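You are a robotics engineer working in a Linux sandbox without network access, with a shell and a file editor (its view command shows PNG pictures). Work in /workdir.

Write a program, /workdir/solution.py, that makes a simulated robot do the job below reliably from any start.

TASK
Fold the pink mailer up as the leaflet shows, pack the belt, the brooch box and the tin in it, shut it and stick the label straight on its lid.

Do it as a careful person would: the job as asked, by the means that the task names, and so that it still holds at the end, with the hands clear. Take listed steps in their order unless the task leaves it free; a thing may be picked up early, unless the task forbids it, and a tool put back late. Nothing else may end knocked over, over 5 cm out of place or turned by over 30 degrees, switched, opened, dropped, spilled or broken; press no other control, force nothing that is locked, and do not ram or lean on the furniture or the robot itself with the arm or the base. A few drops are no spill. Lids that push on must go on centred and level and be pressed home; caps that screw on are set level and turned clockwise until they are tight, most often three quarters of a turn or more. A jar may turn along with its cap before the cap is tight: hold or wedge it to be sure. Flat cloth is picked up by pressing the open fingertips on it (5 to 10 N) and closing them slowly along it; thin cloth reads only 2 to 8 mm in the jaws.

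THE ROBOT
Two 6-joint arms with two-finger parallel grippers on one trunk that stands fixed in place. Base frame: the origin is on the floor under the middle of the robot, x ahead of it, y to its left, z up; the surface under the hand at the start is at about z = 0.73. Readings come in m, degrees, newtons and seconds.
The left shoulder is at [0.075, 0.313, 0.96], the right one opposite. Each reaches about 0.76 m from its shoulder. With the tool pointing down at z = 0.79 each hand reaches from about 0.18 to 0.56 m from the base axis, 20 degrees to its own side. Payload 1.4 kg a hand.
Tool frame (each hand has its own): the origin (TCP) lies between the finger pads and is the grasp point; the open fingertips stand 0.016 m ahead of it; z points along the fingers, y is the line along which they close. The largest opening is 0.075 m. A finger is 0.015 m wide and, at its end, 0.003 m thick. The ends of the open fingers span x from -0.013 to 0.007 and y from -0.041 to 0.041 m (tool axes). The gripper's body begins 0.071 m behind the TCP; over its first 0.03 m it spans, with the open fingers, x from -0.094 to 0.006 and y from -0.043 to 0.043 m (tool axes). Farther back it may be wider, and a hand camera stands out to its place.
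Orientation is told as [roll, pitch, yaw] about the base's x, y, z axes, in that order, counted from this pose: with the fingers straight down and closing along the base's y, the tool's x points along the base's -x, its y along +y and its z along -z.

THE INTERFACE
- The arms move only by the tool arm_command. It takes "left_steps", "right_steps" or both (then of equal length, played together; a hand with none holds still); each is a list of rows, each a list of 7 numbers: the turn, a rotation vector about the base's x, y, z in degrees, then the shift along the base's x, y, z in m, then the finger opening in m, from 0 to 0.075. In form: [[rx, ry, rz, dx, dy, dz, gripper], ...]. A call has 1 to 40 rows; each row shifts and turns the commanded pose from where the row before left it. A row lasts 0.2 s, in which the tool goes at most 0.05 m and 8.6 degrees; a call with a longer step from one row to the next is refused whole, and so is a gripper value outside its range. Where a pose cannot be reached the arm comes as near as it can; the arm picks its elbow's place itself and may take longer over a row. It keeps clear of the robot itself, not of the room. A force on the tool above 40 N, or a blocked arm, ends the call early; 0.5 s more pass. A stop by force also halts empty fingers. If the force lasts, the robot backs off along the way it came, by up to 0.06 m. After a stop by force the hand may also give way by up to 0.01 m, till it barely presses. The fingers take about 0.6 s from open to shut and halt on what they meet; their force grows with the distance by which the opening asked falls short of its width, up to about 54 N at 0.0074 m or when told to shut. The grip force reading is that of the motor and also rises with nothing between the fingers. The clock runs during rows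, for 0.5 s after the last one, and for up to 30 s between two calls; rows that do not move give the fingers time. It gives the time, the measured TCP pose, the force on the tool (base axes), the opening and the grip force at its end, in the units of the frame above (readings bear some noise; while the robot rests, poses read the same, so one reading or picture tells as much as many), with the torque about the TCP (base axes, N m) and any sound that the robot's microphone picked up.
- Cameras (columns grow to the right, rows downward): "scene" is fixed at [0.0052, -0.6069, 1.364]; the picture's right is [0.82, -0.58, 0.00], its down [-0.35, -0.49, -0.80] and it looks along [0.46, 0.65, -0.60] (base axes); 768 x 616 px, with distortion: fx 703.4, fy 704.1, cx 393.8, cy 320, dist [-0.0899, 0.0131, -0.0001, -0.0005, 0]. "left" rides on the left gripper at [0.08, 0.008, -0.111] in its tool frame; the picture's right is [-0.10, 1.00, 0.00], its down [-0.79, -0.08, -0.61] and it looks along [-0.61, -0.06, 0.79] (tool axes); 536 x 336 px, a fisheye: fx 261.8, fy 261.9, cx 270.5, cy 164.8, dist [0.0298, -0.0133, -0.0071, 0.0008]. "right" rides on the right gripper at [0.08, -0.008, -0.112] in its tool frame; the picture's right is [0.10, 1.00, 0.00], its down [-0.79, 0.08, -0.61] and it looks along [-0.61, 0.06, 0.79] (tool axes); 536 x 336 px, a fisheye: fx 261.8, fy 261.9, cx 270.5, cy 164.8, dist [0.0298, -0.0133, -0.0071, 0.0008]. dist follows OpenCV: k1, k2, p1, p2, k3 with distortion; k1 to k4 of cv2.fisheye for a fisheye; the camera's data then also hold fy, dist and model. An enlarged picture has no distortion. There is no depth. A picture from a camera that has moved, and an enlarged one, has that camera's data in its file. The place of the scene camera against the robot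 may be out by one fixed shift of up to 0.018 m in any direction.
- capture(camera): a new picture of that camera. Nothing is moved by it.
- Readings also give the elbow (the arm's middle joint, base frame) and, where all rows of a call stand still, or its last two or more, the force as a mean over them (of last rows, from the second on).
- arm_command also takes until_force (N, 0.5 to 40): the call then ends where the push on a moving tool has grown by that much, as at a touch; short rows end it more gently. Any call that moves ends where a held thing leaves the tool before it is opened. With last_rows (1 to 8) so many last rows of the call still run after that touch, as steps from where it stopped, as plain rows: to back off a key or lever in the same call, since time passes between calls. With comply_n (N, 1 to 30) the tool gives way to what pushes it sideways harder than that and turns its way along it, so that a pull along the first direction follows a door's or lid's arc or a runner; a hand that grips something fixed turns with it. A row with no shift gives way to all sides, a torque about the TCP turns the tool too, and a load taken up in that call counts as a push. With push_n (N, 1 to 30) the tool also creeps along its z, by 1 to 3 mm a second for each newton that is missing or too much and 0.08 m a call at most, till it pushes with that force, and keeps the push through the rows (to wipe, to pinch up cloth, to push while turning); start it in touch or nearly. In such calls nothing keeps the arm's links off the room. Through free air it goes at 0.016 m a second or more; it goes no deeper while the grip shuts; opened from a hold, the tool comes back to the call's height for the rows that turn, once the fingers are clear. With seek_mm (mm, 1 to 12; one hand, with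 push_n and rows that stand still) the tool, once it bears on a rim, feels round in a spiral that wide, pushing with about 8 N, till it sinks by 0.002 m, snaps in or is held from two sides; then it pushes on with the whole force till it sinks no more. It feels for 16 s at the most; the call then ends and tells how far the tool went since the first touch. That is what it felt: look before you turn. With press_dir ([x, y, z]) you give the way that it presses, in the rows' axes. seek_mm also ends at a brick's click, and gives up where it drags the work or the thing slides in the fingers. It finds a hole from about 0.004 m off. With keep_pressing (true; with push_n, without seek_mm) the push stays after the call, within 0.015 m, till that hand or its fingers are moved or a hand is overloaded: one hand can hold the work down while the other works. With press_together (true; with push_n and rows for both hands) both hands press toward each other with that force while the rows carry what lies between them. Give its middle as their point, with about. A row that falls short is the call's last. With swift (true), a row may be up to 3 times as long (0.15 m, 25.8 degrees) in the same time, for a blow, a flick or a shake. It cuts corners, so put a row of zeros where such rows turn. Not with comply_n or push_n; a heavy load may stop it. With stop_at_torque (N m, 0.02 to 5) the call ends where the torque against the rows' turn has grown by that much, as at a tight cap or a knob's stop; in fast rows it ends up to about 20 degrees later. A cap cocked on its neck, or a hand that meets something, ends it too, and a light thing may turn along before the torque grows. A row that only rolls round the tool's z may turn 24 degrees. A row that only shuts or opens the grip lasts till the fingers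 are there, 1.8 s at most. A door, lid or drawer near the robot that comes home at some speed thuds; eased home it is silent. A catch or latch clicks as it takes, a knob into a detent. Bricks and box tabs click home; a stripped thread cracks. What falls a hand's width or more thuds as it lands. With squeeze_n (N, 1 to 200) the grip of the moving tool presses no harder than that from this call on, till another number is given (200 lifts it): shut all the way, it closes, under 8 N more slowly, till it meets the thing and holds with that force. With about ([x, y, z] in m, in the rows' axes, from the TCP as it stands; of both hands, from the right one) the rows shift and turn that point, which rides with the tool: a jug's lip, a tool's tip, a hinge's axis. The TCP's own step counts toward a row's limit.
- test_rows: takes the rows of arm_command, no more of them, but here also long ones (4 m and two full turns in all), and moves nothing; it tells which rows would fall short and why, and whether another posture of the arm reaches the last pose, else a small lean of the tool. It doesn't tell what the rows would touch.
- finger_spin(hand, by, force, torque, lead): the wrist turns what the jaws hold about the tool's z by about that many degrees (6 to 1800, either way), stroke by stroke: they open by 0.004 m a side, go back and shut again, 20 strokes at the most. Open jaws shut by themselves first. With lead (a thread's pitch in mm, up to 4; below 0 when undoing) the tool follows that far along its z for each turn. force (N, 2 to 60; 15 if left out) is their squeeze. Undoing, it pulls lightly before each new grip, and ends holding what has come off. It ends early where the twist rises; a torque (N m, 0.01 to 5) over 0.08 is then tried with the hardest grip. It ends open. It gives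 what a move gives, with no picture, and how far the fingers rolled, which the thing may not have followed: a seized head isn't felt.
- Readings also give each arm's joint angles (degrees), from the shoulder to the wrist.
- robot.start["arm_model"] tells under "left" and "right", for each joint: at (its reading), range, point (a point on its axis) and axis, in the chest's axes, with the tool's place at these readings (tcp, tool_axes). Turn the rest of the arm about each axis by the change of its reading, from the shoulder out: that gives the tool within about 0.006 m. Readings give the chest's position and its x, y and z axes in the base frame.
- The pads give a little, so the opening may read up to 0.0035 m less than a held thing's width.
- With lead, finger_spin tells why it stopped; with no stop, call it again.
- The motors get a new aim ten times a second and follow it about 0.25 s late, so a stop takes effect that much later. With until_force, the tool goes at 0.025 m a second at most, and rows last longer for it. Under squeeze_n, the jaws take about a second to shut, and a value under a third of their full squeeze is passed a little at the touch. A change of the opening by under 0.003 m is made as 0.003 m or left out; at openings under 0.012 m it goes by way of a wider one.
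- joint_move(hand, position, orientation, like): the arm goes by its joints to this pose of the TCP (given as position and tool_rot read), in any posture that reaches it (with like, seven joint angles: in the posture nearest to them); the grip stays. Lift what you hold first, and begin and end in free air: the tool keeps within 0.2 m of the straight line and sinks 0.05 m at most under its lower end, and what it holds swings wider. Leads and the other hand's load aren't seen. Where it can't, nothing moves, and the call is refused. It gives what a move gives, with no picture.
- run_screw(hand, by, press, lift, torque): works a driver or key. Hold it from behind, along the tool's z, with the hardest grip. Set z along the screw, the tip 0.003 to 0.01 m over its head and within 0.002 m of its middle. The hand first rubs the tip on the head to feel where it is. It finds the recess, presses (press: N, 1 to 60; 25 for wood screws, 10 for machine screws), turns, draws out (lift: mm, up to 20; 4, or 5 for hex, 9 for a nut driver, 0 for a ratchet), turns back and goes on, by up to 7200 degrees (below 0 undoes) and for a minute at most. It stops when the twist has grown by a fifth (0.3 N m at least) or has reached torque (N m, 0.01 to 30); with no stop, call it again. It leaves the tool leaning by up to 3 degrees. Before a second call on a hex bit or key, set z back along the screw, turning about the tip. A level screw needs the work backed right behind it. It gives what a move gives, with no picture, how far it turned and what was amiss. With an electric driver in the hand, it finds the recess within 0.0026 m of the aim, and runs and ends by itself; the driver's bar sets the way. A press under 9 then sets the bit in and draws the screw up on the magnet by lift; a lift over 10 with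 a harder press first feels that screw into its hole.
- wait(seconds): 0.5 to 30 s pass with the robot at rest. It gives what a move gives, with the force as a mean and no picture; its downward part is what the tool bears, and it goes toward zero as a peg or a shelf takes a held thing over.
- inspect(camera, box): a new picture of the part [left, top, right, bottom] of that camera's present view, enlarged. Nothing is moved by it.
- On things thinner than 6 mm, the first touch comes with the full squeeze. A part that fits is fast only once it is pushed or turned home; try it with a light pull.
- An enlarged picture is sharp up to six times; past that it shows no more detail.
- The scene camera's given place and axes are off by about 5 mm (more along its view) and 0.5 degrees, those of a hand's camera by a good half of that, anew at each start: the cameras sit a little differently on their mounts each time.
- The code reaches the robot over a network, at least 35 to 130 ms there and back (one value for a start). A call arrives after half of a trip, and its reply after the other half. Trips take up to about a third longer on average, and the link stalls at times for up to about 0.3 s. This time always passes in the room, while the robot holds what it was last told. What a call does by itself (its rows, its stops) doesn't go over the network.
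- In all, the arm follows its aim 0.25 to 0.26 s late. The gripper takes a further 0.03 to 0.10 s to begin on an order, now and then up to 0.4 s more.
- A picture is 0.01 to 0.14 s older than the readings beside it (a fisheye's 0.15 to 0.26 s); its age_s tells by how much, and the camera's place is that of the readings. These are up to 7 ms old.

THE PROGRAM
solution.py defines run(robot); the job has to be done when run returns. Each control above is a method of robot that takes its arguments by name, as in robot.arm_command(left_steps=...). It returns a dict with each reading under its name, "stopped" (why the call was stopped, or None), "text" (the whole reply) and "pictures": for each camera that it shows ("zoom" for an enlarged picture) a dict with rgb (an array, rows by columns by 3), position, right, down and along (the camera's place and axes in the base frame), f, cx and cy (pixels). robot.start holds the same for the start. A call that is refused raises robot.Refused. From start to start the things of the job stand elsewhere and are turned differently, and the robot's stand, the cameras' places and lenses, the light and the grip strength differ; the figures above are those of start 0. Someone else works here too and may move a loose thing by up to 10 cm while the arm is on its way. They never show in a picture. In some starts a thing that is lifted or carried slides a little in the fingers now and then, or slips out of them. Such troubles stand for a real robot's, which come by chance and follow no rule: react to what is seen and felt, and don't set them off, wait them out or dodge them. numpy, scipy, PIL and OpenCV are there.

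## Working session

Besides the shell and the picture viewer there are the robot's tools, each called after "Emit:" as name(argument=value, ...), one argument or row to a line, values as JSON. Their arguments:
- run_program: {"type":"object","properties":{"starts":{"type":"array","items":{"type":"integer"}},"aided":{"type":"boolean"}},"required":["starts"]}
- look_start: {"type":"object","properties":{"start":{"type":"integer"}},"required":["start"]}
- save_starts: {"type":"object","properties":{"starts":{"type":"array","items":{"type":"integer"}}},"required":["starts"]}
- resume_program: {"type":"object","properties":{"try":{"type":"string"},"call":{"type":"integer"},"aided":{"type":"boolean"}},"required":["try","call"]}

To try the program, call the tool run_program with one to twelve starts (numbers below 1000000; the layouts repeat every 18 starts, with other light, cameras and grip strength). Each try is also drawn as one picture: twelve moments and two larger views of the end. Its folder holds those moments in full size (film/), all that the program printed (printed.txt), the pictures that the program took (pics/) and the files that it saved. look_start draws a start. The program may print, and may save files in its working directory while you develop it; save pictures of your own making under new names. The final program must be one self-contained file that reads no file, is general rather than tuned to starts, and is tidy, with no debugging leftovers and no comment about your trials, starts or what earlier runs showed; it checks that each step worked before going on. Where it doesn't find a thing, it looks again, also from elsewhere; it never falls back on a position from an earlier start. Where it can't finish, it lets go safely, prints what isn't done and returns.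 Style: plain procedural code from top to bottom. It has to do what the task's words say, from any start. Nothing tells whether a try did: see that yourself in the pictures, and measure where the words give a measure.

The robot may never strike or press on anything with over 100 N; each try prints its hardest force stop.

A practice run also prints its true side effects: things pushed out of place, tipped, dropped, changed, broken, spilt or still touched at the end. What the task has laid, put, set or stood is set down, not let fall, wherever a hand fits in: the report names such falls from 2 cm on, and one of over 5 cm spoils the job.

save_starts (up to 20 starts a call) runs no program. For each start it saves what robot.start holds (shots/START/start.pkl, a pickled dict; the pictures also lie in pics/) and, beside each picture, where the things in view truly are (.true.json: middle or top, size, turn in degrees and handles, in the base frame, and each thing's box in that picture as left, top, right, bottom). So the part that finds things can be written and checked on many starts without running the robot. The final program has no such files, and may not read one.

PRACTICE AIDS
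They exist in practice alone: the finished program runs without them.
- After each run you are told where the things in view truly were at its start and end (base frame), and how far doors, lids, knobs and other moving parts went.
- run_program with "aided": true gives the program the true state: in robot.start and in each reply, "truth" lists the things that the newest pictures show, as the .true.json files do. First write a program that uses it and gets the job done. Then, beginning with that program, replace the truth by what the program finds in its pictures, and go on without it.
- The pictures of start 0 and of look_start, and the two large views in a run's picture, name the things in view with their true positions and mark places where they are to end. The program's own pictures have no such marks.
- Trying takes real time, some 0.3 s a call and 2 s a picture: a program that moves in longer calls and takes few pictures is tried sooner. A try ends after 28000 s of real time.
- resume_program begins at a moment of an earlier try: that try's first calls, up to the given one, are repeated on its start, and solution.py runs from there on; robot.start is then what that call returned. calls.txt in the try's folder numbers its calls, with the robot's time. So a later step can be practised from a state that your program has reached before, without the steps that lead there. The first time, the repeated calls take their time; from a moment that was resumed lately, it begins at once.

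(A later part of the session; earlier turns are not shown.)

```bash
cd /workdir; cat src/75_fold.py src/99_run.py
```

```text
# ---------------------------------------------------------------- the front and back walls

def pry_path(x, side):
    """One finger stands on the base, the other on the table just outside the wall's rim; they shut, and the hand rocks."""
    rim, outward = on_mailer(x, -114.7, 0), along_mailer(0, -1, 0)
    R = axes(-cos(2.3) * UP - sin(2.3) * outward, side * cross(outward, UP))
    heel = -int(np.sign(outward @ R[:, 1]))

    def at(lift=0.0, gap=75.0, down=0.0, lean=0.0, share=1.0, angle=0.0, **more):
        way = pose(rim - 71 * outward + (CARD + lift) * UP, turn(angle * cross(outward, UP)) @ R, gap,
                   -down * UP - lean * outward, heel)
        return dict(way, finger=heel * share, **more)

    return [at(25), at(5), at(down=16, share=0.3), at(0, 71, 16, 4, 0.3, shut=55),
            *(at(0, 71 - a / 12, 18 + a / 4, 4, 1, a, shut=55) for a in np.arange(0, 25, 4.0))]


def pry(hand, path):
    """Bend a flat panel up far enough for a finger to get under it."""
    enter(hand, path)
    move({hand: path[1]}, speed=8)
    settle(hand)
    land(hand, path[2])
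    move({hand: path[3]}, speed=2, rest=4, squeeze_n=12)
    move({hand: path[4:]}, spin=3)
    snap(hand); show(hand, f"pried {read_gap(hand):.1f}")  #dev
    way = shifted(path[-1], shut=75)
    ARM[hand]["way_out"] = []
    move({hand: [way, way, slack(way), slack(way, 8), shifted(path[0], 18 * UP)]}, speed=8, push=6, squeeze_n=200)


def front_pries():
    return [pry_path(x, side) for x in (35, -35) for side in (1, -1)]


def front_sweep(x, tilt, swing, side, start):
    """A finger's pad takes the front wall by its rim and carries it over."""
    R = slanted(tilt, 90 + swing, 90 * side)
    finger = int(np.sign(R[:, 1] @ along_mailer(0, -1, 0)))

    def at(angle, away=0.0, inward=0.0, onward=0.0):
        out, ahead = along_mailer(0, -cos(angle), sin(angle)), along_mailer(0, sin(angle), cos(angle))
        rim = on_mailer(x, -54, CARD / 2) + 60.7 * out - CARD / 2 * ahead
        beyond = along_mailer(0, sin(tilt), -cos(tilt)) if angle < 90 - tilt else -out
        depth = min(np.interp(angle, (9, 45), (9.5, 16)), ((rim - MAILER["place"])[2] - 2) / cos(tilt))
        return pose(rim + depth * beyond + along_mailer(0, -away, 0),
                    slanted(tilt + np.interp(angle, (90, 140), (0, 14)), 90 + swing, 90 * side),
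                    np.interp(angle, (60, 100), (75, 30)), onward * ahead - inward * out, finger)

    bite = np.interp(start, (20, 45), (5, 0))
    return [shifted(at(start, 12), 25 * UP), at(start, 12), at(start, 1), at(start, 0, bite),
            *(at(a, 0, np.interp(a, (20, 45), (4, 0)), 2.5) for a in (*np.arange(start + 6, 143, 8), 148))]


def front_sweeps(hand, start):
    s = SIDE[hand]
    return (front_sweep(s * x, tilt, s * swing, side, start) for tilt in (25, 20, 16) for x in (25, -25, 50, -50)
            for swing in (0, 15) for side in (1, -1))


def raise_front_wall():
    """One hand pries the wall up and then carries it over, while the other one holds the base."""
    start, hands = float(fold("front wall")), HANDS[::-1]
    options = [[work(hand, front_pries())] * (start < 5)
               + [work(hand, front_sweeps(hand, max(start, 9)), presses(other(hand), (0, 30), 18))] for hand in hands]
    supported, toll = ([(-35, -127, 0), (35, -127, 0)], 150) if start < 5 else (BASE_CORNERS, 900)
    place, yaw, number = find_place(options, supported, toll)
    hand = hands[number]
    if not is_here(place, yaw):
        drag(place, yaw)
    elif start < 5:
        pry(hand, roomiest(hand, front_pries()))
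        MAILER["folds"]["front wall"] = 9.0
    else:
        sweep_front_wall(hand, best_path(options[number][-1]))


def sweep_front_wall(hand, path):
    x = in_mailer(path[0]["p"])[0]
    enter(hand, path)
    hold(other(hand), [(x, 30), (0.5 * x, 30), (-0.3 * x, 30)], path[::3] + path[-1:], [{"front wall": a} for a in (90, 120, 142)], 18, (0,))
    move({hand: path[1]}, speed=5)
    settle(hand)
    move({hand: path[2:4]}, speed=3, push=2)
    snap(hand); show(hand, "touch", path[0]["finger"])  #dev
    follow(hand, path[4:], on_mailer(0, -54, CARD / 2), along_mailer(-1, 0, 0), 4)
    pause(5)
    closeup(); show(hand, "swept", path[0]["finger"])  #dev
    back = [way for way in path[::-1] if in_mailer(contact(way))[1] > -75]
    release(hand, back + [shifted(back[-1], 45 * UP)])
    MAILER["folds"]["front wall"] = 82.0


def back_sweep(s, pitches, swings, last_reach, start):
    """The shut fingers slide flat under the lid's far end and carry the lid, and with it the back wall, over."""
    def at(angle, x, force=0.7):
        r = np.interp(angle, (0, 30, 120, 138), (186, 188, 178, last_reach))
        pitch, swing = (np.interp(angle, (50, 130), values) for values in (pitches, swings))
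        return pose(on_mailer(s * x, 54 + r * cos(angle), max(6, r * sin(angle))),
                    tool((-s * cos(pitch) * cos(swing), cos(pitch) * sin(swing), -sin(pitch)), -Y_AXIS),
                    0, force * along_mailer(0, -sin(angle), cos(angle)))

    begin = max(0, start - 14)
    angles = [a for a in (*range(10, 131, 10), 138) if a > begin]
    return [shifted(at(begin, 95, 0), 30 * UP if start < 20 else along_mailer(50 * s, 0, 0)), at(begin, 95, 0), at(begin, 56, 0),
            *(at(a, np.interp(a, (0, 30), (57, 45))) for a in angles), at(142, 45, 2), at(146, 45, 3)]


def back_sweeps(hand, start):
    return (back_sweep(SIDE[hand], (pitch, last[0]), (swing, last[1]), reach, start) for reach in (85, 105)
            for pitch in (24, 28, 32) for swing in (15, 25, 35, 45) for last in ((55, 0), (50, 15), (65, 15)))


def back_work(hand, start):
    return work(hand, back_sweeps(hand, start), presses(other(hand), (-160 * SIDE[hand], 0), 16))


def tip_up(hand, angle, path):
    """The other hand, which has pinched a wall, tips the mailer up on this hand's side while this one goes along a path."""
    s, holder = SIDE[hand], other(hand)
    grip, tip, pivot = slack(ARM[holder]["aim"]), turn(angle * along_mailer(0, -s, 0)), on_mailer(-s * 88, 0, 0)
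    move({holder: [grip, dict(grip, p=pivot + tip @ (grip["p"] - pivot), R=tip @ grip["R"])]}, spin=2.5)
    closeup(); show(holder, "rocked")  #dev
    move({hand: path}, speed=8, rest=0)


def raise_back_wall():
    """One hand tips the blank by its front wall; the other one gets under the lid and carries the back wall over by it."""
    start = fold("back wall") + 0.6 * fold("lid")
    flat = bool(start < 15)
    options = [front_holds([other(hand)]) * flat + [back_work(hand, start)] for hand in HANDS]
    place, yaw, number = find_place(options, BASE_CORNERS, 20 if flat else 900)
    hand = HANDS[number]
    if flat or not is_here(place, yaw):
        able = hands_for_front()
        if not able:
            return drag(place, yaw)
        if hold_front([other(hand)] if other(hand) in able else able, place, yaw) == hand or not flat:
            return
    sweep_back_wall(hand, best_path(back_work(hand, start)), start < 30)


def sweep_back_wall(hand, path, unbroken):
    """The lid's weight and the crease's spring are too much for a hold on a side flap, until the crease has been broken."""
    holder, s = other(hand), SIDE[other(hand)]
    angles = np.array([angle_of(*(in_mailer(way["p"])[1:] - (54, 0))) for way in path])
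    enter(hand, path)
    if unbroken:
        first, grip = [way for way, angle in zip(path, angles) if angle < 95], ARM[holder]["aim"]
        move({hand: path[1]}, speed=6)
        settle(hand)
        if ARM[holder]["way_out"]:
            tip_up(hand, 10, path[2])
            move({holder: grip}, spin=2)
            release(holder)
        hold(holder, [(0, -10), (30 * s, -10)], first[::3] + first[-1:], [{"back wall": a, "lid": 6} for a in (70, 86)], 16)
        move({hand: path[2]}, speed=4, rest=0)
        move({hand: first[3:]}, speed=10)
        closeup(); show(hand, "first")  #dev
        move({hand: [slack(way) for way in first[:4:-1]]}, speed=12)
        release(holder)
        MAILER["folds"]["back wall"] = 45.0
    rest = path[6:] if unbroken else path[1:]
    hold(holder, [(s * x, y) for x, y in ((170, 0), (150, 0), (160, -15), (185, -10))], rest[::3] + rest[-1:],
         [{"back wall": a} for a in (70, 90, 110, 125, 140, 150)], 16, (60, 45))
    move({hand: rest}, speed=10)
    pause(5)
    closeup(); show(hand, "swept")  #dev
    back = [way for way, angle in zip(path[2:], angles[2:]) if angle > 62][::-1]
    release(hand, back + [shifted(back[-1], along_mailer(-70 * s, 0, 20))])
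    MAILER["folds"].update({"back wall": 80.0, "lid": 0.0})


# ---------------------------------------------------------------- the ears and the sides

def ear_approaches(hand):
    """Roughly how a hand comes to its ears."""
    s = SIDE[hand]
    for tilt in (45, 34):
        back, front = slanted(tilt, 90 + 120 * s, 105 * s), slanted(34, 90 + 60 * s, 120 * s)
        yield [pose(on_mailer(s * x, y, z), R) for x, y, z, R in ((151, 76, 28, back), (125, 74, 10, back), (125, -72, 12, front))]


def roll_works(hand):
    """Rolling a side and locking it, beside the other hand that holds the mailer."""
    holding = on_back_ear(91, CARD, force=-10 * UP) if hand == "left" else astride("left", 16, 10)
    return [work(hand, [[astride(hand, 18)] * 3], [holding]), work(hand, roll_paths(hand))]


def ear_is_in(name):
    return fold(name) > 78


def ears(hand):
    return [f"{hand} {end} ear" for end in ("front", "back")]


def ears_are_in(hand):
    return all(map(ear_is_in, ears(hand)))


def fold_ears(hand):
    """A hand folds the ears on its own side, while the other one holds the front wall."""
    works = front_holds() + [work(hand, ear_approaches(hand))] + (roll_works(hand) if hand == "left" else [])
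    if hold_front(HANDS if hands_for_front() == [hand] else [other(hand)], *find_place([works])[:2]) == hand:
        return
    bear(other(hand), 10)
    look("back wall")
    for name, y in zip(ears(hand), (-64, 64)):
        if not ear_is_in(name):
            fold_flap(hand, name, (85 * SIDE[hand], y), 160, (1.6, 1.0), 40)


def on_back_ear(wall, gap, **more):
    point = vec(84, 54, CARD / 2) + 28 * vec(0, cos(wall), sin(wall)) + 21 * vec(0, -sin(wall), cos(wall))
    return dict(pose(on_mailer(*point), slanted(wall - 46, 90), gap), **more)


def hold_back_ear():
    """The right hand pinches its back ear and holds the back wall upright by it, so that no ear props up a wall's top."""
    def way_in(way):
        return [shifted(way, 45 * UP - 20 * way["R"][:, 2]), way]

    start = fold("back wall")
    pinch("right", way_in(on_back_ear(start, 34)))
    move({"right": [on_back_ear(angle, CARD, shut=0) for angle in np.linspace(start, 91, 4)]}, spin=3, rest=0)
    ARM["right"]["way_out"] = way_in(on_back_ear(91, 30))[::-1]
    bear("right", 10)
    MAILER["folds"]["back wall"] = 91.0


def side_panels(hand):
    return [f"{hand} {part}" for part in ("outer wall", "wall top", "inner wall")]


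def side_is_locked(hand):
    outer, top, inner = map(fold, side_panels(hand))
    return outer > 82 and outer + top + inner > 255


def astride(hand, z, force=0.0, x=84.5, gap=10.0, **more):
    """The fingers on both faces of a side wall, and the palm's edge over its top. An open hand leans away from the other."""
    R = turn(along_mailer(0, SIDE[hand] * (gap - 10) / 6, 0)) @ slanted(48, 90)
    return dict(pose(on_mailer(SIDE[hand] * x, 32, z), R, gap, -force * UP), **more)


def roll_path(hand, forward_tilt, inward_tilt):
    """The outer finger lifts the side flap; the inner one rolls its end over and down."""
    s = SIDE[hand]
    crease = vec(88 * s, 0, CARD / 2)

    def ray(angle):
        return vec(s * cos(angle), 0, sin(angle))

    def way(point, push, angle, force, gap=0.0):
        R = (turn(np.interp(angle, (20, 135, 195, 240), (inward_tilt, 23, 20, 3)) * along_mailer(0, s, 0))
             @ slanted(np.interp(angle, (90, 220), (forward_tilt, 48)), 90))
        point = point - push * (CARD / 2 + np.abs(along_mailer(*push) @ R) @ (4.5, 1.5, 0))
        return pose(on_mailer(*point), R, gap, force * along_mailer(*push), s)

    def lift(angle, r, force=0.8):
        return way(crease + r * ray(angle), ray(angle + 90), angle, force)

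    def roll(bend):
        point = crease + 61.5 * UP + 7 * ray(90 + bend / 2) + 38 * ray(90 + bend) + np.interp(bend, (0, 120), (0, 28)) * Y_AXIS
        gap = (94 + np.interp(bend, (90, 140), (12, 0)) - s * point[0]) * np.interp(bend, (15, 60), (0, 1))
        return way(point, ray(180 + bend), 90 + bend, 1.5, min(gap, 75))

    return [shifted(lift(14, 158, 0), 15 * UP), lift(14, 148, 0), lift(14, 116, 0),
            *(lift(a, np.interp(a, (20, 90), (116, 107))) for a in (22, 32, 43, 54, 66, 78, 90)),
            *(roll(bend) for bend in range(15, 136, 15)), astride(hand, 22, 0, 79, 28)]


def roll_paths(hand):
    return (roll_path(hand, a, b) for a in (35, 25, 45, 15) for b in (30, 20, 40))


def roll_side(hand):
    """The holding hand tips the mailer so that a finger gets under the side flap, which is then rolled over the ears."""
    holder = other(hand)
    path = roomiest(hand, roll_paths(hand), [folded(without=side_panels(hand))])
    grip = ARM[holder]["aim"]
    enter(hand, path)
    tip_up(hand, 13, path[1:3])
    move({holder: [slack(grip), grip], hand: path[3]}, spin=2)
    move({hand: path[4:16]}, speed=7, rest=0)
    STATE["heard"] = ""
    ARM[hand]["way_out"] = [astride(hand, z, 0, 80, 30) for z in (10, 20, 45, 80)]
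    move({hand: path[16:]}, speed=5, squeeze_n=6)
    closeup(); show(hand, f"rolled {read_gap(hand):.1f}", SIDE[hand])  #dev


def lock_side(hand):
    """Squeeze the double wall shut, low down, and press on its top till the tabs click into their slots."""
    for _ in range(4):
        for weight in (0, 3, 6, 9):
            move({hand: astride(hand, 16, weight, 79, 28)}, speed=4)
            if in_mailer(true_pose(hand)[0])[2] < 18.5:
                break
        move({hand: astride(hand, 17, weight, shut=0)}, speed=3, rest=4, squeeze_n=200)
        show(hand, f"squeezed {weight} {read_gap(hand):.1f} {STATE['heard']}")  #dev
        for force in (weight, 12, 20) if read_gap(hand) < 11 else ():
            if "click" not in STATE["heard"]:
                move({hand: astride(hand, 11 if force > 9 else 17, force, shut=0)}, speed=3, push=3, rest=3, squeeze_n=9)
                show(hand, f"lock {force} {read_gap(hand):.1f} {STATE['heard']}")  #dev
        move({hand: [astride(hand, 16, 0, 83, 18), astride(hand, 11, 20, 83, 18)]}, speed=3, rest=2, squeeze_n=200)
        closeup(); show(hand, f"pressed {STATE['heard']}")  #dev
        move({hand: astride(hand, 16, 0, 83, 18)}, speed=3, rest=0)
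        if "click" in STATE["heard"]:
            STATE["locked"] = STATE["locked"] + [*ears(hand), hand + " inner wall"]
            MAILER["folds"].update(dict.fromkeys(side_panels(hand) + ears(hand) + ["front wall", "back wall"], 90.0))
            return
    raise Failed(f"the {hand} side's tabs did not click")


def fold_left_side():
    if not ears_are_in("left"):
        return fold_ears("left")
    hold_back_ear()
    look(*ears("left"))
    roll_side("left")
    lock_side("left")


def hold_left_side():
    way = astride("left", 16, gap=30)
    enter("left", [shifted(way, 64 * UP), way])
    settle("left")
    move({"left": way}, speed=10)
    move({"left": astride("left", 16, shut=0)}, rest=3, squeeze_n=200)
    if not 6 < read_gap("left") < 13:
        raise Failed("the left hand did not get hold of its side wall")
    ARM["left"]["holding"] = True


def fold_right_side():
    hold_left_side()
    slide("left", *find_place([roll_works("right")])[:2])
    bear("left", 10)
    look()
    roll_side("right")
    lock_side("right")
    release("right")
    go_home("right")
    slide("left", *find_place([closing_works()], toll=20)[:2])


# ---------------------------------------------------------------- the job

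def repeat(step, is_done, panels, tries):
    """Work at a step, look at what came of it, and go on till it is done."""
    STATE["drags"] = 0
    for _ in range(tries):
        if is_done():
            return
        try:
            step()
        except Failed as trouble:
            print("Trouble:", trouble)
            note("TROUBLE", trouble)  #dev
        withdraw()
        look(*panels)
    if not is_done():
        raise Failed("it did not work in several tries")


def get_ready():
    calibrate()
    survey()


def do_front_wall():
    repeat(raise_front_wall, lambda: fold("front wall") > 72, ["front wall"], 7)


def do_back_wall():
    repeat(raise_back_wall, lambda: fold("back wall") > 70, ["front wall", "back wall", "lid"], 7)


def do_right_ears():
    repeat(lambda: fold_ears("right"), lambda: ears_are_in("right"), ["front wall", "back wall", *ears("right")], 4)


def do_left_ears():
    repeat(lambda: fold_ears("left"), lambda: ears_are_in("left"), ["front wall", "back wall", *ears("left")], 4)


def do_left_side():
    repeat(fold_left_side, lambda: side_is_locked("left"), ["back wall", "left back ear", *side_panels("left")], 3)


def do_right_side():
    repeat(fold_right_side, lambda: side_is_locked("right"), side_panels("right"), 3)


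def do_packing():
    for name in GOODS:
        for attempt in range(7):
            here, inside = THINGS[name]["foot"], on_mailer(0, 0, CARD)
            look_for(name, "left", [here, inside, (here + inside) / 2, THINGS["tray"]["foot"], here + (60, 90, 0), here - (60, 90, 0)])
            if is_packed(name):
                break
            if attempt == 6:
                raise Failed(f"the {name} is not in the mailer")
            try:
                pack(name)
            except Failed as trouble:
                print("Trouble:", trouble)
                note("TROUBLE", trouble)  #dev
                release("left")
            STATE["at work on"] = ()
    withdraw()
    look("lid")


def do_left_flaps():
    repeat(fold_tuck_and_left_wing, lambda: tuck_is_folded() and wing_is_folded("left"), ["lid", "tuck", "left lid wing"], 4)


def do_right_wing():
    repeat(fold_right_wing, lambda: wing_is_folded("right"), ["lid", "tuck", "right lid wing"], 3)


def do_lid():
    repeat(shut_lid, lid_is_shut, ["lid", "tuck"], 2)


def do_label():
    repeat(stick_label, label_is_on, [], 4)


STEPS = [get_ready, do_front_wall, do_back_wall, do_right_ears, do_left_ears, do_left_side, do_right_side, do_packing,
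         do_left_flaps, do_right_wing, do_lid, do_label]
```

```bash
cd /workdir; cat src/80_pack.py
```

```text
# ---------------------------------------------------------------- packing

# Each thing's width in the jaws, the hand's tilt, where it is set down and to which X it is then pushed.
GOODS = {"brooch box": dict(width=50, tilt=38, spot=(20, 24), push=42),
         "belt": dict(width=52, tilt=36, spot=(-21, 21), push=-38),
         "tin": dict(width=46, tilt=24, spot=(-1, -17), push=None)}
GRIP_HEIGHT = 6.0


def is_packed(name):
    """Inside, and clear of where the lid's flaps come down."""
    x, y, _ = in_mailer(THINGS[name]["foot"])
    return abs(x) < 74 - GOODS[name]["width"] / 2 and GOODS[name]["width"] / 2 - 46 < y < 36


def grip_pose(foot, tilt, heading, gap):
    ahead = along_mailer(cos(heading), sin(heading), 0)
    return pose(foot + GRIP_HEIGHT * UP + tilt / 12 * ahead, slanted(tilt, heading), gap)


def grips(name, foot, tilts, yaw=None):
    """Ways down onto a thing: onto a box by two of its faces, onto the others from any side."""
    square = name == "brooch box" and yaw is not None
    headings = yaw - MAILER["yaw"] + np.arange(0, 360, 90) if square else np.arange(0, 360, 10)
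    for tilt in tilts:
        for heading in sorted(headings, key=lambda a: abs(wrap(a - 90))):
            way = grip_pose(foot, tilt, heading, GOODS[name]["width"] + (12 if is_inside(foot) else 20))
            yield [shifted(way, 55 * UP), shifted(way, 20 * UP), way]


def halfway_place(name, tilt):
    """A free place on the table where a thing can be set down as it is held, and taken again as it has to be."""
    around = outline_points()
    places = plane_grid(STATE["table edge"] + np.arange(60, 400, 30), np.arange(60, 480, 30), MAILER["place"][2]).reshape(-1, 3)
    for foot in sorted(places, key=lambda place: np.linalg.norm(place[:2] - (430, 240))):
        if min(box_gaps(foot, ROOM.values()), np.linalg.norm(around - foot, axis=1).min() - 30) > 55:
            cost, path = least_crowded("left", grips(name, foot, [tilt]))
            if cost < 40:
                return path[-1]
    raise Failed(f"there is no free place for the {name}")


def pick(name, path):
    """Go down onto a thing, making sure on the way that it is still there, and lift it."""
    hand = "left"
    enter(hand, path)
    settle(hand)
    was, across = THINGS[name], path[0]["R"][:, 1]
    view = take(hand)
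    keep("thing", [view])  #dev
    if not spot(name, [view], was["foot"], 24) or np.linalg.norm(THINGS[name]["foot"] - was["foot"]) > 20:
        raise Failed(f"the {name} is not where it was")
    path = [shifted(way, (THINGS[name]["foot"] - was["foot"]) @ across * across) for way in path]
    ARM[hand]["way_out"] = path[::-1]
    move({hand: path[1]}, speed=12)
    settle(hand)
    move({hand: path[2]}, speed=4, rest=0)
    move({hand: shifted(path[2], gap=GOODS[name]["width"], shut=0)}, rest=5, squeeze_n=20)
    snap(hand); show(hand, f"grip {read_gap(hand):.1f}")  #dev
    if not -9 < read_gap(hand) - GOODS[name]["width"] < 3:
        raise Failed(f"the {name} was not gripped squarely")
    move({hand: shifted(path[0], gap=read_gap(hand), shut=0)}, speed=10, rest=0)
    ARM[hand]["way_out"] = []
    return path[2]


def put(name, down):
    """Carry what the left hand holds to a pose, set it down and open the fingers."""
    hand, width = "left", read_gap("left")
    down = dict(down, gap=width, shut=0)
    travel(hand, shifted(down, along_mailer(0, -8, 85)), bulk=24)
    settle(hand)
    snap(hand); show(hand, f"over {read_gap(hand):.1f}")  #dev
    if read_gap(hand) < width - 12:
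        raise Failed(f"the {name} slipped out of the fingers")
    free = pose(down["p"], down["R"], width + 7)
    ARM[hand]["way_out"] = [free, shifted(free, 55 * UP), shifted(free, along_mailer(0, -8, 85))]
    move({hand: [shifted(down, 55 * UP), shifted(down, 8 * UP)]}, speed=8, rest=0)
    move({hand: shifted(down, -1 * UP, force=-2 * UP)}, speed=2, push=1)
    snap(hand); show(hand, "down"); things()  #dev
    move({hand: [free, free, shifted(free, 24 * UP)]}, speed=6, rest=0, squeeze_n=200)
    THINGS[name] = dict(THINGS[name], foot=on_ground(down["p"]))


def push_aside(name, down, width):
    """The hand does not fit beside a side wall, so a thing is pushed there with the shut fingers."""
    goods, hand = GOODS[name], "left"
    s = np.sign(goods["push"])
    behind = shifted(down, along_mailer(-s * (width / 2 + 11), 0, 1), gap=0.0)
    end = shifted(behind, along_mailer(goods["push"] - goods["spot"][0] + s * 8, 0, 0))
    back = shifted(end, along_mailer(-s * 6, 0, 0))
    move({hand: [shifted(down, 24 * UP, gap=0.0), shifted(behind, 23 * UP)]}, speed=10, rest=0)
    ARM[hand]["way_out"] = [back, shifted(back, along_mailer(0, -6, 75))]
    move({hand: [behind, end, end, back]}, speed=5, rest=0)


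def pack(name):
    """A thing that cannot be taken at the tilt at which it goes into the mailer is first moved to a handier place."""
    goods, thing = GOODS[name], THINGS[name]
    STATE["at work on"] = ("tray", *GOODS)
    ROOM.pop(name, None)
    cost, path = least_crowded("left", grips(name, thing["foot"], goods["tilt"] + vec(0, 4, -4, 8, 12), thing["yaw"]))
    direct = cost < 450
    if not direct:
        path = roomiest("left", grips(name, thing["foot"], range(0, 53, 4), thing["yaw"]))
    note("room", "left", cost)  #dev
    tilt = np.degrees(np.arccos(-path[0]["R"][2, 2]))
    down = (grip_pose(on_mailer(*goods["spot"], CARD), np.clip(tilt, goods["tilt"], goods["tilt"] + 8), 90, 0) if direct
            else halfway_place(name, tilt))
    taken, width = pick(name, path), read_gap("left")
    try:
        put(name, down)
    except Failed:
        if read_gap("left") > width - 12 and not ARM["left"]["way_out"]:
            put(name, taken)
        raise
    if direct and goods["push"]:
        push_aside(name, down, width)
    release("left")
    snap("left"); things()  #dev


# ---------------------------------------------------------------- the lid

def lid_work():
    """Paths by which the right hand takes the upright lid by its edge, over its flat wing and clear of the tuck flap."""
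    across, up, _ = panel_axes("lid")

    def path(pitch, y, flip):
        way = pose(on_mailer(*on_panel("lid", 63, y)), tool(-cos(pitch) * across - sin(pitch) * up, flip * up), 36)
        return [shifted(way, -82 * way["R"][:, 2]), shifted(way, -40 * way["R"][:, 2]), way]

    return work("right", [path(pitch, y, flip) for pitch, y in ((22, 146), (30, 145), (38, 143), (46, 150)) for flip in (1, -1)],
                shapes=[folded({"tuck": angle}, ("lid", "right lid wing")) for angle in (fold("tuck"), 60, 120)])


def pinch_tuck(hand):
    """Take the folded tuck flap, and so keep the lid upright."""
    s = SIDE[hand]
    across, along, face = panel_axes("tuck")

    def path(slant, flip):
        z = -s * sin(slant) * across - cos(slant) * along
        way = pose(on_mailer(*on_panel("tuck", s * 35, 240)), tool(z, flip * cross(z, face)), 30)
        return [shifted(way, -62 * way["R"][:, 2]), way]

    pinch(hand, roomiest(hand, (path(slant, flip) for slant in (45, 35, 55, 25, 65) for flip in (1, -1)),
                         [folded(without=("tuck",))]))
    bear(hand, 6, on_mailer(*on_panel("lid", s * 20, 218.5)))


def tuck_is_folded():
    return fold("tuck") > 52


def wing_is_folded(hand):
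    return fold(hand + " lid wing") > 86.5


def fold_tuck_and_left_wing():
    """The tuck flap is left short of square, so that its spring will hold the lid shut."""
    pinch("right", best_path(lid_work()))
    bear("right", 10)
    look("lid", "tuck", "left lid wing")
    if not tuck_is_folded():
        fold_flap("left", "tuck", (-30, 218.5), 122, (6, 3), 45)
        look("lid", "tuck")
    if tuck_is_folded() and not wing_is_folded("left"):
        fold_flap("left", "left lid wing", (-77.5, 168), 165 if fold("left lid wing") < 70 else 170, (2.3, 1.2))


def fold_right_wing():
    pinch_tuck("left")
    look("lid", "tuck", "right lid wing")
    fold_flap("right", "right lid wing", (77.5, 168), 165 if fold("right lid wing") < 70 else 170, (2.6, 1.2))


def shut_path(tuck, swing, flip, first_tilt):
    """One finger bends the tuck flap in, the other leads the lid down behind it and presses it home."""
    hinge = on_panel("lid", 0, 115)

    def ray(angle):
        return vec(0, -sin(angle), cos(angle))

    def way(behind, tilt, gap, force):
        R = tool(cos(swing) * ray(180 + tilt) - sin(swing) * X_AXIS, flip * X_AXIS)
        return pose(on_mailer(*(behind + gap / 2 * ray(90 + tilt))), R, gap, along_mailer(0, *force))

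    def both(lid, tuck, tilt, force, wider=0.0, rise=0.0):
        corner = hinge + 103.5 * ray(lid)
        ahead = corner + 37 * ray(lid + tuck) + CARD / 2 * ray(lid + tuck - 90)
        line, back = ray(90 + tilt), ray(lid - 90)
        gap = wider + (CARD / 2 - (ahead - corner) @ back) / (-line @ back)
        return way(ahead - gap * line + rise * UP, tilt, gap, force)

    def one(lid, tilt, gap, force=3.5):
        return way(hinge + 72 * ray(lid) + CARD / 2 * ray(lid - 90), tilt, gap, (0, -force))

    return [both(0, tuck, first_tilt, (0, 0), 10, 35), both(0, tuck, first_tilt, (0, 0), 10, 6), both(0, tuck, first_tilt, (0, 0), 8),
            both(0, 90, first_tilt, (0, -4), 6), both(0, 105, first_tilt, (0.3, -4.5), 5), both(2, 122, first_tilt, (0.3, -4.5)),
            *(both(lid, np.interp(lid, (0, 60), (122, 114)), np.interp(lid, (0, 60), (first_tilt, 30)),
                   (-np.interp(lid, (15, 40), (2, 0)), np.interp(lid, (15, 45), (-4.5, -2.5))))
              for lid in (10, 20, 30, 40, 50, 58, 64, 69)),
            one(71, 15, 44), one(74, 0, 48), one(82, 0, 52), one(90, 0, 52), one(90, 0, 52, 9)]


def lid_is_shut():
    return fold("lid") + fold("back wall") > 174


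def shut_work(tuck):
    return work("right", [shut_path(tuck, swing, flip, tilt) for tilt in (-14, -6) for swing in (0, 15, 30) for flip in (1, -1)])


def closing_works():
    """What the hands have to do once the sides are locked."""
    puts = [grip_pose(on_mailer(*goods["spot"], CARD), goods["tilt"], 90, goods["width"]) for goods in GOODS.values()]
    return [lid_work(), work("left", [puts + [shifted(puts[0], 85 * UP)]]), shut_work(68), label_work()]


def shut_lid():
    path = best_path(shut_work(fold("tuck")))
    enter("right", path)
    move({"right": path[1]}, speed=8)
    settle("right")
    for first, last in ((2, 6), (6, 8), (8, 11), (11, 14), (14, 16), (16, 18), (18, 19)):
        move({"right": path[first:last]}, speed=7, push=2)
        closeup(); show("right", f"lid {read_gap('right'):.1f}")  #dev
    release("right", [slack(path[-1]), slack(path[-1], 150)])
    MAILER["folds"].update({"lid": 90.0, "tuck": 90.0})


# ---------------------------------------------------------------- the label

LABEL_SPOT, LID_TOP = 23.0, 62.5
SHUT = dict.fromkeys(("lid", "tuck", "left lid wing", "right lid wing"), 90.0)


def label_is_on():
    x, y, z = in_mailer(THINGS["label"]["foot"])
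    return abs(x - LABEL_SPOT) < 25 and abs(y) < 16 and abs(z - LID_TOP) < 8


def label_axes(yaw, pitch, swing, flip):
    """Tool axes with the jaws' plane sloping down along a label."""
    T = turn(yaw * UP) @ turn(-pitch * X_AXIS)
    z = T @ vec(-sin(swing), cos(swing), 0)
    return axes(z, flip * cross(z, T[:, 2]))


def label_pick(swing, flip):
    """(cost, path) onto the label's free end; the flatter the fingers lie, the less they bend it."""
    label = THINGS["label"]
    grip, choices = label["foot"] + turn(label["yaw"] * UP) @ vec(0, -25, 4), []
    for pitch in (32, 40, 48, 56):
        way = pose(grip, label_axes(label["yaw"], pitch, swing, flip), 24 + (pitch - 32) / 2)
        path = [shifted(way, -35 * way["R"][:, 2]), way, shifted(way, 62 * UP, gap=0.0)]
        choices.append((least_crowded("right", [path], [folded(SHUT)], [])[0] + 0.6 * (pitch - 32) ** 2 + 0.04 * swing ** 2, path))
    return min(choices, key=lambda choice: choice[0])


def label_work():
    """Paths that take the label, bring its far end and then all of it down on the lid, and back out from under it."""
    paths, costs = [], []
    furnish()
    STATE["at work on"] = ("feeder",)
    ROOM.pop("label", None)
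    takings = {(swing, flip): label_pick(swing, flip) for swing in (0, 15, -15, 30, -30, 45, -45) for flip in (1, -1)}
    STATE["at work on"] = ()
    furnish()
    for (swing, flip), (cost, taking) in takings.items():
        for pitch in (32, 40, 48, 56) if np.isfinite(cost) else ():
            R = label_axes(MAILER["yaw"], pitch, swing, flip)
            path = [pose(on_mailer(LABEL_SPOT - 1, 36 - 62 * cos(a), LID_TOP + 62 * sin(a)), R) for a in np.linspace(pitch + 4, 8, 5)]
            paths.append(path + [shifted(path[-1], along_mailer(0, -30, 3), gap=10.0, taking=taking)])
            costs.append(cost + 0.4 * (pitch - 32) ** 2)
    if not paths:
        raise Failed("the label is out of reach")
    return work("right", paths, shapes=[folded(SHUT)], tolls=np.array(costs))


def stick_label():
    look_for("label", "right", [THINGS["feeder"]["foot"]] * 2)
    THINGS["feeder"] = THINGS["label"]
    job = label_work()
    place, yaw, _ = find_place([[job]], toll=400)
    if not is_here(place, yaw):
        return drag(place, yaw, (62, 45), LID_TOP)
    *lay, out = best_path(job)
    ready, grip, lifted = out["taking"]
    STATE["at work on"] = ("feeder", "label")
    enter("right", [ready, grip])
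    settle("right")
    snap("right")  #dev
    move({"right": grip}, speed=5)
    settle("right")
    move({"right": shifted(grip, gap=0.0)}, rest=4, squeeze_n=200)
    snap("right"); lab("shut")  #dev
    ARM["right"]["way_out"] = []
    move({"right": lifted}, speed=3)
    snap("right"); lab("lifted")  #dev
    del ROOM["label"]
    travel("right", shifted(lay[0], 25 * UP), bulk=10)
    settle("right")
    snap("right"); closeup(130); lab("over")  #dev
    move({"right": lay}, speed=3)
    free = shifted(lay[-1], 3 * UP, gap=10.0)
    away = [shifted(out, along_mailer(*step)) for step in ((0, -8, 30), (70, -8, 55), (140, 0, 80))]
    hold("left", [(LABEL_SPOT, 22, LID_TOP)], [free, out, *away], [], 6, (24, 0))
    move({"right": free}, rest=3)
    move({"right": out}, speed=2, rest=0)
    move({"right": away}, rest=0)
    go_home("right")
    first = ARM["left"]["aim"]
    for y in (8, -6, -20, -32, 33):
        way, last = shifted(first, along_mailer(0, y - 22, 0)), ARM["left"]["aim"]
        move({"left": [slack(last), slack(last, 7), slack(way, 7)]}, speed=6, rest=0)
        ARM["left"]["way_out"] = [slack(way), slack(way, 8), slack(way, 25)]
        land("left", way)
    release("left")
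    closeup(130); lab("end")  #dev
    look_for("label", "left", [on_mailer(LABEL_SPOT, 0, LID_TOP)] * 2)
```

```bash
cd /workdir; cat src/44_fit.py src/45_look.py; cat dev/devlib.py devwrap.py; cat lg.sh
```

```text
# ---------------------------------------------------------------- fitting the folded mailer to pictures

def family(name, without=()):
    """A panel and those that hang on it."""
    return [name] + [kin for child, panel in PANELS.items() if panel["parent"] == name and child not in without
                     for kin in family(child, without)]


def rims(mailer, names):
    """Points round some panels, the directions along and out of their rims, and the panels' normals."""
    frames, parts = panel_frames(mailer), []
    for name in names:
        (R, t), rim = frames[name], PANELS[name]["rim"]
        parts.append([rim[:, :2] @ R[:, :2].T + t, rim[:, 2:] @ R[:, :2].T, rim[:, :1:-1] * (1, -1) @ R[:, :2].T, R[:, 2] + 0 * rim[:, :1]])
    return np.concatenate(parts, 1)


def near_face(view, rim):
    """A rim's points on the face that the camera sees, and how squarely it sees it."""
    facing = dot(unit(view["eye"] - rim[0]), rim[3])
    return rim[0] + np.sign(facing) * CARD / 2 * rim[3], np.abs(facing[..., 0])


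def rim_scores(view, rim, width, shifts=0.0):
    """1 where a rim has card within it and another tone outside, -1 far from any card, 0 where it is hidden."""
    points, facing = near_face(view, rim)
    across, pixels = edge_pixels(view, points, rim[1], rim[2])[1], project(view, points + shifts)
    inner, outer = (sample(view["tones"], pixels + k * width * across) for k in (-1, 1))
    card = np.clip((pinkness(inner) - 0.025) / 0.04, 0, 1)
    contrast = ((inner - outer)[..., :3] ** 2).sum(-1) + 6 * np.maximum(pinkness(inner - outer), 0) ** 2
    weight = np.minimum(facing / 0.25, 1) * (1 - inner[..., 3]) * (1 - outer[..., 3])
    return weight * card * contrast / (contrast + 0.04) - np.clip((sample(view["off card"], pixels) - width - 2) / 4, 0, 1)


def on_show(view, frames, rim):
    return first_hit(frames, view["eye"], (rim[0] - rim[2]).reshape(-1, 3)).reshape(rim.shape[1:-1]) > 0.975


def on_skyline(view, frames, rim):
    return np.isinf(first_hit(frames, view["eye"], rim[0] + 4 * rim[2]))


def fit_place(views, mailer, width, reach, without=(), count=1):
    """The best places within so many steps of the width, as mailers."""
    steps = np.arange(-reach, reach + 1) * width
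    spins, shifts = steps[np.abs(steps) < 100] / 2, plane_grid(steps, steps, 0).reshape(-1, 1, 3)
    rim, scores = rims(mailer, family("base", without))[:, ::1 + int(width / 4)], np.zeros((len(spins), len(shifts)))
    for view in views:
        shown = rim[:, on_show(view, panel_frames(mailer), rim)]
        shown[0] -= mailer["place"]
        for score, spin in zip(scores, spins if shown.size else ()):
            turned = shown @ turn(spin * UP).T
            turned[0] += mailer["place"]
            score += rim_scores(view, turned, width, shifts).sum(1)
    best = []
    for i, k in zip(*np.unravel_index(np.argsort(-scores, axis=None), scores.shape)):
        place = mailer["place"] + shifts[k, 0]
        if all(np.linalg.norm(place - found["place"]) > 3 * width for found in best):
            best.append(dict(mailer, place=place, yaw=mailer["yaw"] + spins[i]))
        if len(best) == count:
            break
    return best


def refolded(mailer, angles):
    """The mailer with some folds changed. A wall's narrow top bends as much as its inner wall does."""
    tops = {name.replace("inner wall", "wall top"): angle for name, angle in angles.items()}
    return dict(mailer, folds={name: float(angle) for name, angle in {**mailer["folds"], **angles, **tops}.items()})


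def covered(view, mailer, names):
    """The pixels that some panels cover, at half the picture's size."""
    mask, frames = np.zeros(view["off card"][::2, ::2].shape, np.uint8), panel_frames(mailer)
    for R, t, rim in ((*frames[name], PANELS[name]["rim"]) for name in names if "wall top" not in name):
        cv2.fillPoly(mask, [np.round(project(view, rim[:, :2] @ R[:, :2].T + t) / 2).astype(np.int32)], 1)
    return mask


def fit_fold(views, mailer, name, without):
    """The fold at which a panel's rim shows best, and at which it accounts for card that no other panel does."""
    most = 184 - mailer["folds"].get("back wall", 0) if name == "lid" else 121
    angles, panels = np.arange(-6, min(most, 121), 3.0), family(name, without)
    choices = [refolded(mailer, {name: angle}) for angle in angles]
    rim = np.stack([rims(choice, panels) for choice in choices], 1)
    rest = {kin: frame for kin, frame in panel_frames(mailer).items() if kin not in family(name)}
    others, total = rims(mailer, rest), -np.minimum(np.abs(angles - fold(name)), 30) / 5
    for view in views:
        taken = np.zeros_like(view["off card"])
        for pixel in project(view, others[0, on_show(view, rest, others)]):
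            cv2.circle(taken, tuple(map(round, pixel)), 4, 1, -1)
        scores = rim_scores(view, rim, 3.5)
        worth = on_show(view, rest, rim) * (1 - 0.7 * sample(taken, project(view, rim[0])))
        gains = (0.5 - np.minimum(view["off card"] / 3, 1.5)) * (1 - view["behind arms"])
        gains = gains[::2, ::2] * (1 - cv2.dilate(covered(view, mailer, rest), np.ones((3, 3))))
        total += np.where(scores > 0, worth * scores, scores).sum(1)
        total += [(gains * covered(view, choice, panels)).sum() / 15 for choice in choices]
    return choices[total.argmax()]


def polish(views, mailer, names):
    """Fit the place, the folds and the small errors of the cameras' poses to the edges. Gives the mailer and the mended views."""
    count = 3 + len(names)
    spread = np.r_[10, 10, 5, [8] * len(names), np.tile([1.5] * 3 + [0.35] * 3, len(views))]

    def changed(x):
        moved = dict(mailer, place=mailer["place"] + (x[0], x[1], 0), yaw=mailer["yaw"] + x[2])
        return (refolded(moved, {name: mailer["folds"][name] + more for name, more in zip(names, x[3:])}),
                [dict(view, eye=view["eye"] + e[:3], axes=turn(e[3:]) @ view["axes"]) for view, e in zip(views, x[count:].reshape(-1, 6))])

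    def misses(x):
        model, cameras = changed(x)
        rim = rims(model, PANELS)
        return np.concatenate([dot(project(view, near_face(view, rim[:, use])[0]) - found, across)[:, 0]
                               for view, (use, found, across) in zip(cameras, matches)])

    x = np.zeros(len(spread))
    for reach in (6, 5, 4, 3, 2.5):
        (model, cameras), matches = changed(x), []
        rim, frames = rims(model, PANELS), panel_frames(model)
        for view in cameras:
            points, facing = near_face(view, rim)
            pixels, across = edge_pixels(view, points, rim[1], rim[2])
            shift, drop = nearest_drop(view, pixels, across, reach)
            use = (on_show(view, frames, rim) & (on_skyline(view, frames, rim) | IS_CUT) & (facing > 0.2) & (drop > 3)
                   & (sample(view["behind arms"], pixels) < 0.1))
            matches.append((use, (pixels + shift[:, None] * across)[use], across[use]))
        owner = np.repeat(np.arange(len(views)), [use.sum() for use, _, _ in matches])
        steps = np.vstack([np.eye(len(x))[:count], np.c_[np.zeros((6, count)), np.tile(np.eye(6), len(views))]])
        miss = misses(x)
        slope = np.array([(misses(x + 0.01 * step) - miss) / 0.01 for step in steps]).T
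        slope = np.hstack([slope[:, :count], *(slope[:, count:] * (owner == k)[:, None] for k in range(len(views)))])
        step = np.zeros(len(x))
        for _ in range(5):
            weighted = slope / (1 + ((miss + slope @ step) / (reach / 4)) ** 2)[:, None] / 2
            step = -np.linalg.solve(weighted.T @ slope + np.diag(spread ** -2), weighted.T @ miss + x / spread ** 2)
        x = x + step
    return changed(x)


def clearness_of(views, mailer):
    """The share of the mailer's outline that has pink within it and none outside."""
    rim, frames, hits, count = rims(mailer, PANELS), panel_frames(mailer), 0, 10
    for view in views:
        shown = rim[:, on_skyline(view, frames, rim) & (near_face(view, rim)[1] > 0.2)]
        if shown.size:
            pixels, across = edge_pixels(view, near_face(view, shown)[0], shown[1], shown[2])
            inner, outer = (sample(view["tones"], pixels + k * across) for k in (-4, 4))
            seen = inner[:, 3] + outer[:, 3] == 0
            hits, count = hits + (seen & (pinkness(inner - outer) > 0.03)).sum(), count + seen.sum()
    return hits / count


def fit_near(views, mailer, names):
    """(mailer, how clearly it shows) from a guess at its place."""
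    for _ in range(3):
        guess = mailer
        for width, reach in ((6, 3), (3, 2)):
            mailer, = fit_place(views, dict(mailer, folds=MAILER["folds"]), width, reach, names)
        for name in names:
            mailer = fit_fold(views, mailer, name, names)
        mailer, mended = polish(views, mailer, names)
        if np.linalg.norm(mailer["place"] - guess["place"]) + 2 * abs(mailer["yaw"] - guess["yaw"]) < 15:
            break
    return mailer, clearness_of(mended, mailer)


def fit_mailer(views, names):
    """Find where the mailer lies and how far some panels are folded. Tells whether it was made out."""
    names = [name for name in PANELS if name in names and name not in STATE["locked"] and "wall top" not in name]
    mailer, clearness = fit_near(views, dict(MAILER), names)
    if clearness < 0.65:
        guesses = fit_place(views, dict(MAILER), 11, 12, names, 5)
        mailer, clearness = max([(mailer, clearness)] + [fit_near(views, guess, names) for guess in guesses], key=lambda fit: fit[1])
    report(views, names, mailer, clearness)  #dev
    if clearness > 0.5:
        MAILER.update(mailer)
    return clearness > 0.5


# ---------------------------------------------------------------- looking at the mailer as it is folded

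def view_poses(hand, eye, target):
    """Poses, rolled every way, in which the hand's camera sees a target just over its fingers."""
    place, camera_axes = ARM[hand]["camera"]
    ahead = unit(target - eye)
    aimed = axes(ahead, cross(ahead, Y_AXIS + 0.01)) @ turn(vec(-13, 0, 0)) @ camera_axes.T
    R = np.array([turn(roll * ahead) @ aimed for roll in range(0, 360, 15)])
    return pose(eye - R @ place, R, 75)


def view_from(hand, eyes, target):
    """A picture from the first of some places that the hand's camera can take, or None."""
    for eye in eyes:
        ways = view_poses(hand, eye, target)
        q, margin = inverse(hand, ways["p"], ways["R"])
        fit = np.flatnonzero((margin > 10) & (clearance(hand, ways) > 35))
        if len(fit):
            best = fit[np.abs(q[fit] - ARM[hand]["q"]).sum(1).argmin()]
            travel(hand, pose(ways["p"][best], ways["R"][best], 75), rest=2)
            return take(hand)
    note("no view", hand, in_mailer(eyes[0]))  #dev
    return None


def mailer_views(hand, higher):
    s = SIDE[hand]
    views = []
    for x, y, z in ((190, -90, 270), (270, 50, 230), (70, -30, 380)):
        eyes = [on_mailer(s * (x + dx), y + dy, z + dz + higher) for dx, dy, dz in
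                ((0, 0, 0), (0, 0, 35), (30, 25, 35), (30, -30, 35), (60, 0, 70), (0, 50, 70), (90, -40, 70))]
        views.append(view_from(hand, eyes, on_mailer(0, 15, 55)))
    go_home(hand)
    return [view for view in views if view]


def look(*names):
    """With the hands that are free, find where the mailer lies and how far these panels are folded."""
    for higher in (0, 60, 120):
        views = [view for hand in HANDS if not ARM[hand]["way_out"] for view in mailer_views(hand, higher)]
        if views and fit_mailer(views, names):
            return
    raise Failed("the mailer cannot be made out")

import json, time, pickle, os
np.set_printoptions(suppress=True,linewidth=200,precision=1)
LOG=open('log.txt','w'); T_START=time.time()
def note(*a):
    print(globals()['WRAP'].n if 'WRAP' in globals() else '',*[round(float(x),1) if isinstance(x,(float,np.floating)) else x for x in a],file=LOG); LOG.flush()
TRUTH={}; T0={}
def absorb(r):
    for t in r.get('truth',[]) if isinstance(r,dict) else []:
        TRUTH[t['name'].replace('pink mailer ','').replace(' flap','')]=dict(t,n=globals()['WRAP'].n)
def tstr():
    n=max([t['n'] for t in TRUTH.values()],default=0); T={k:t for k,t in TRUTH.items() if t['n']>=n-1}; s=''
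    if 'pink mailer' in T:
        m=T['pink mailer']; s+=f"M{np.round(1000*vec(*m['centre'])).astype(int)} {m['yaw']:.0f} t{m['tilt']} "
    return s+' '.join(f"{''.join(w[0] for w in k.split())}={t['now']:.0f}" for k,t in sorted(T.items()) if 'now' in t and abs(t['now'])>0.5)
def show(h,tag='',finger=0):
    p,R=true_pose(h); w=ARM[h]['aim']
    note(tag,h[0],'aim',in_mailer(w['p']+finger*w['gap']/2*w['R'][:,1]),'is',in_mailer(p+finger*read_gap(h)/2*R[:,1]),tstr())
DATA=open('views.pkl','wb')
def keep(kind,views,**more):
    pickle.dump(dict(kind=kind,n=WRAP.n,views=[{k:v for k,v in w.items() if k not in('pink','hidden','behind arms')} for w in views],truth=dict(TRUTH),T0=dict(T0),
        MAILER=pickle.loads(pickle.dumps(MAILER)),ARM={h:dict(ARM[h]) for h in HANDS},ROOM=dict(ROOM),THINGS=dict(THINGS),**more),DATA); DATA.flush()
def snap(*cams):
    keep('snap',[take(c) for c in cams])
def zoom(P,half):
    c=dict(STATE['robot'].start['pictures']['scene']); c['eye'],c['axes']=given_pose(c)
    u,v=project(c,P); a=half*c['f']/np.linalg.norm(P-c['eye'])
    return STATE['robot'].inspect(camera='scene',box=[int(max(0,u-a*1.25)),int(max(0,v-a)),int(min(767,u+a*1.25)),int(min(615,v+a))])
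def closeup(half=260): return zoom(on_mailer(0,20,50),half)
def centre(name):
    if name not in TRUTH: return np.zeros(3)
    c=1000*vec(*TRUTH[name]['centre'])
    if not T0: m=TRUTH['pink mailer']; o=1000*vec(*m['centre']); T0.update(o=o,d=(MAILER['place']-o)*(1,1,0)+(MAILER['place'][2]-730)*UP,y=MAILER['yaw']-m['yaw']); note('frame',T0['d'],T0['y'])
    return turn(T0['y']*UP)@(c-T0['o'])+T0['o']+T0['d']
def off_truth(name,t):
    n={'tray':'order tray'}.get(name,name)
    return 'no truth' if n not in TRUTH or 'foot' not in t else f"off {(t['foot']-centre(n))[:2]} {wrap(t['yaw']-TRUTH[n]['yaw']-T0['y'],90):.0f}"
def things(): note(*[f"{n}{in_mailer(centre(n)).round()} {TRUTH[n]['yaw']:.0f} t{TRUTH[n]['tilt']}" for n in GOODS if n in TRUTH])
def lab(tag=''):
    t=TRUTH.get('label')
    if not t: return note(tag,f'gap {read_gap("right"):.1f}')
    note(tag,'label',in_mailer(centre('label')),'from tip',(centre('label')-true_pose('right')[0]).round(),t['yaw']-MAILER['yaw'],t['tilt'],f'gap {read_gap("right"):.1f}')
def true_mailer():
    m=TRUTH['pink mailer']; c=centre('pink mailer')
    return dict(place=vec(c[0],c[1],MAILER['place'][2]),yaw=m['yaw']+T0['y'],folds={k:t['now'] for k,t in TRUTH.items() if 'now' in t})
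def report(views,names,m,c):
    z=closeup()['pictures']['zoom']; keep('look',views,names=names,zoom=z,locked=STATE['locked']); ab=lambda k:''.join(w[0] for w in k.split())
    T=true_mailer() if 'pink mailer' in TRUTH else None
    d=lambda a,b:'%.1f,%.1f,%.1f'%(*((a['place']-b['place'])@turn(b['yaw']*UP))[:2],a['yaw']-b['yaw'])
    note('LOOK',len(views),f'c={c:.2f} moved',d(m,MAILER),*[f"{ab(k)}:{m['folds'][k]:.0f}" for k in names],*(['| err',d(m,T),
      *[f"!{ab(k)}:{m['folds'].get(k,0):.0f}/{a:.0f}" for k,a in T['folds'].items() if abs(a-m['folds'].get(k,0))>6 and TRUTH[k]['n']>=WRAP.n-1],'|',tstr()] if T else []))

def run(robot):
    import traceback
    out=open('replies.pkl','wb')
    class W:
        Refused=getattr(robot,'Refused',Exception); n=0
        start=dict(robot.start)
        def __getattr__(s,k):
            def f(**kw):
                W.n+=1
                r=getattr(robot,k)(**kw); absorb(r)
                pickle.dump((W.n,k,kw,{a:b for a,b in r.items() if a!='pictures' or W.n<200}),out); out.flush()
                return r
            return f
    globals()['WRAP']=W; w=W(); first=0
    if RESUME:
        S=pickle.load(open(f'{RESUME[0]}/state_{RESUME[1]}.pkl','rb')); W.n=RESUME[1]; W.start=S['start']
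        for k,v in S['g'].items(): globals()[k].clear(); globals()[k].update(v)
        STATE['robot']=w; first=S['i']
    else: start_arms(w); absorb(W.start)
    pickle.dump((W.n,'start',{},W.start),out)
    def save(i):
        g={k:dict(globals()[k]) for k in('ARM','MAILER','ROOM','STATE','T0','TRUTH','THINGS')}; g['STATE'].pop('robot')
        pickle.dump(dict(i=i,g=g,start=W.start),open(f'state_{W.n}.pkl','wb'))
    plain=look
    def saving_look(*names):
        plain(*names)
        if not any(ARM[h]['way_out'] for h in HANDS): save(W.i); note('saved')
    globals()['look']=saving_look
    for i,step in enumerate(STEPS+[None]):
        if i<first: continue
        W.i=i; save(i)
        note('=====',i,getattr(step,'__name__',''),f"t={STATE['reply']['time']:.0f} real={time.time()-T_START:.0f}")
        if step is None or i>=STOP: break
        try: step()
        except Exception as e:
            note('EXC',''.join(traceback.format_exc().splitlines(True)[-8:])); print('FAILED',step.__name__,repr(e)); return
#!/bin/bash
# lg.sh RUN START first_call last_call [exclude-regex]
awk -v a=${3:-0} -v b=${4:-99999} '$1+0>=a && $1+0<=b' runs/$1_start$2/log.txt | grep -v -E "^[0-9]+ (${5:-settle|room|plan|saved|lag|spot})" | sed -E 's/np.float64//g; s/ +/ /g; s/\[ /[/g; s/ (l|t|llw|rlw|lbe|rbe|lfe|rfe|row|low)=-?1\b//g' | cut -c1-${W:-170}
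```

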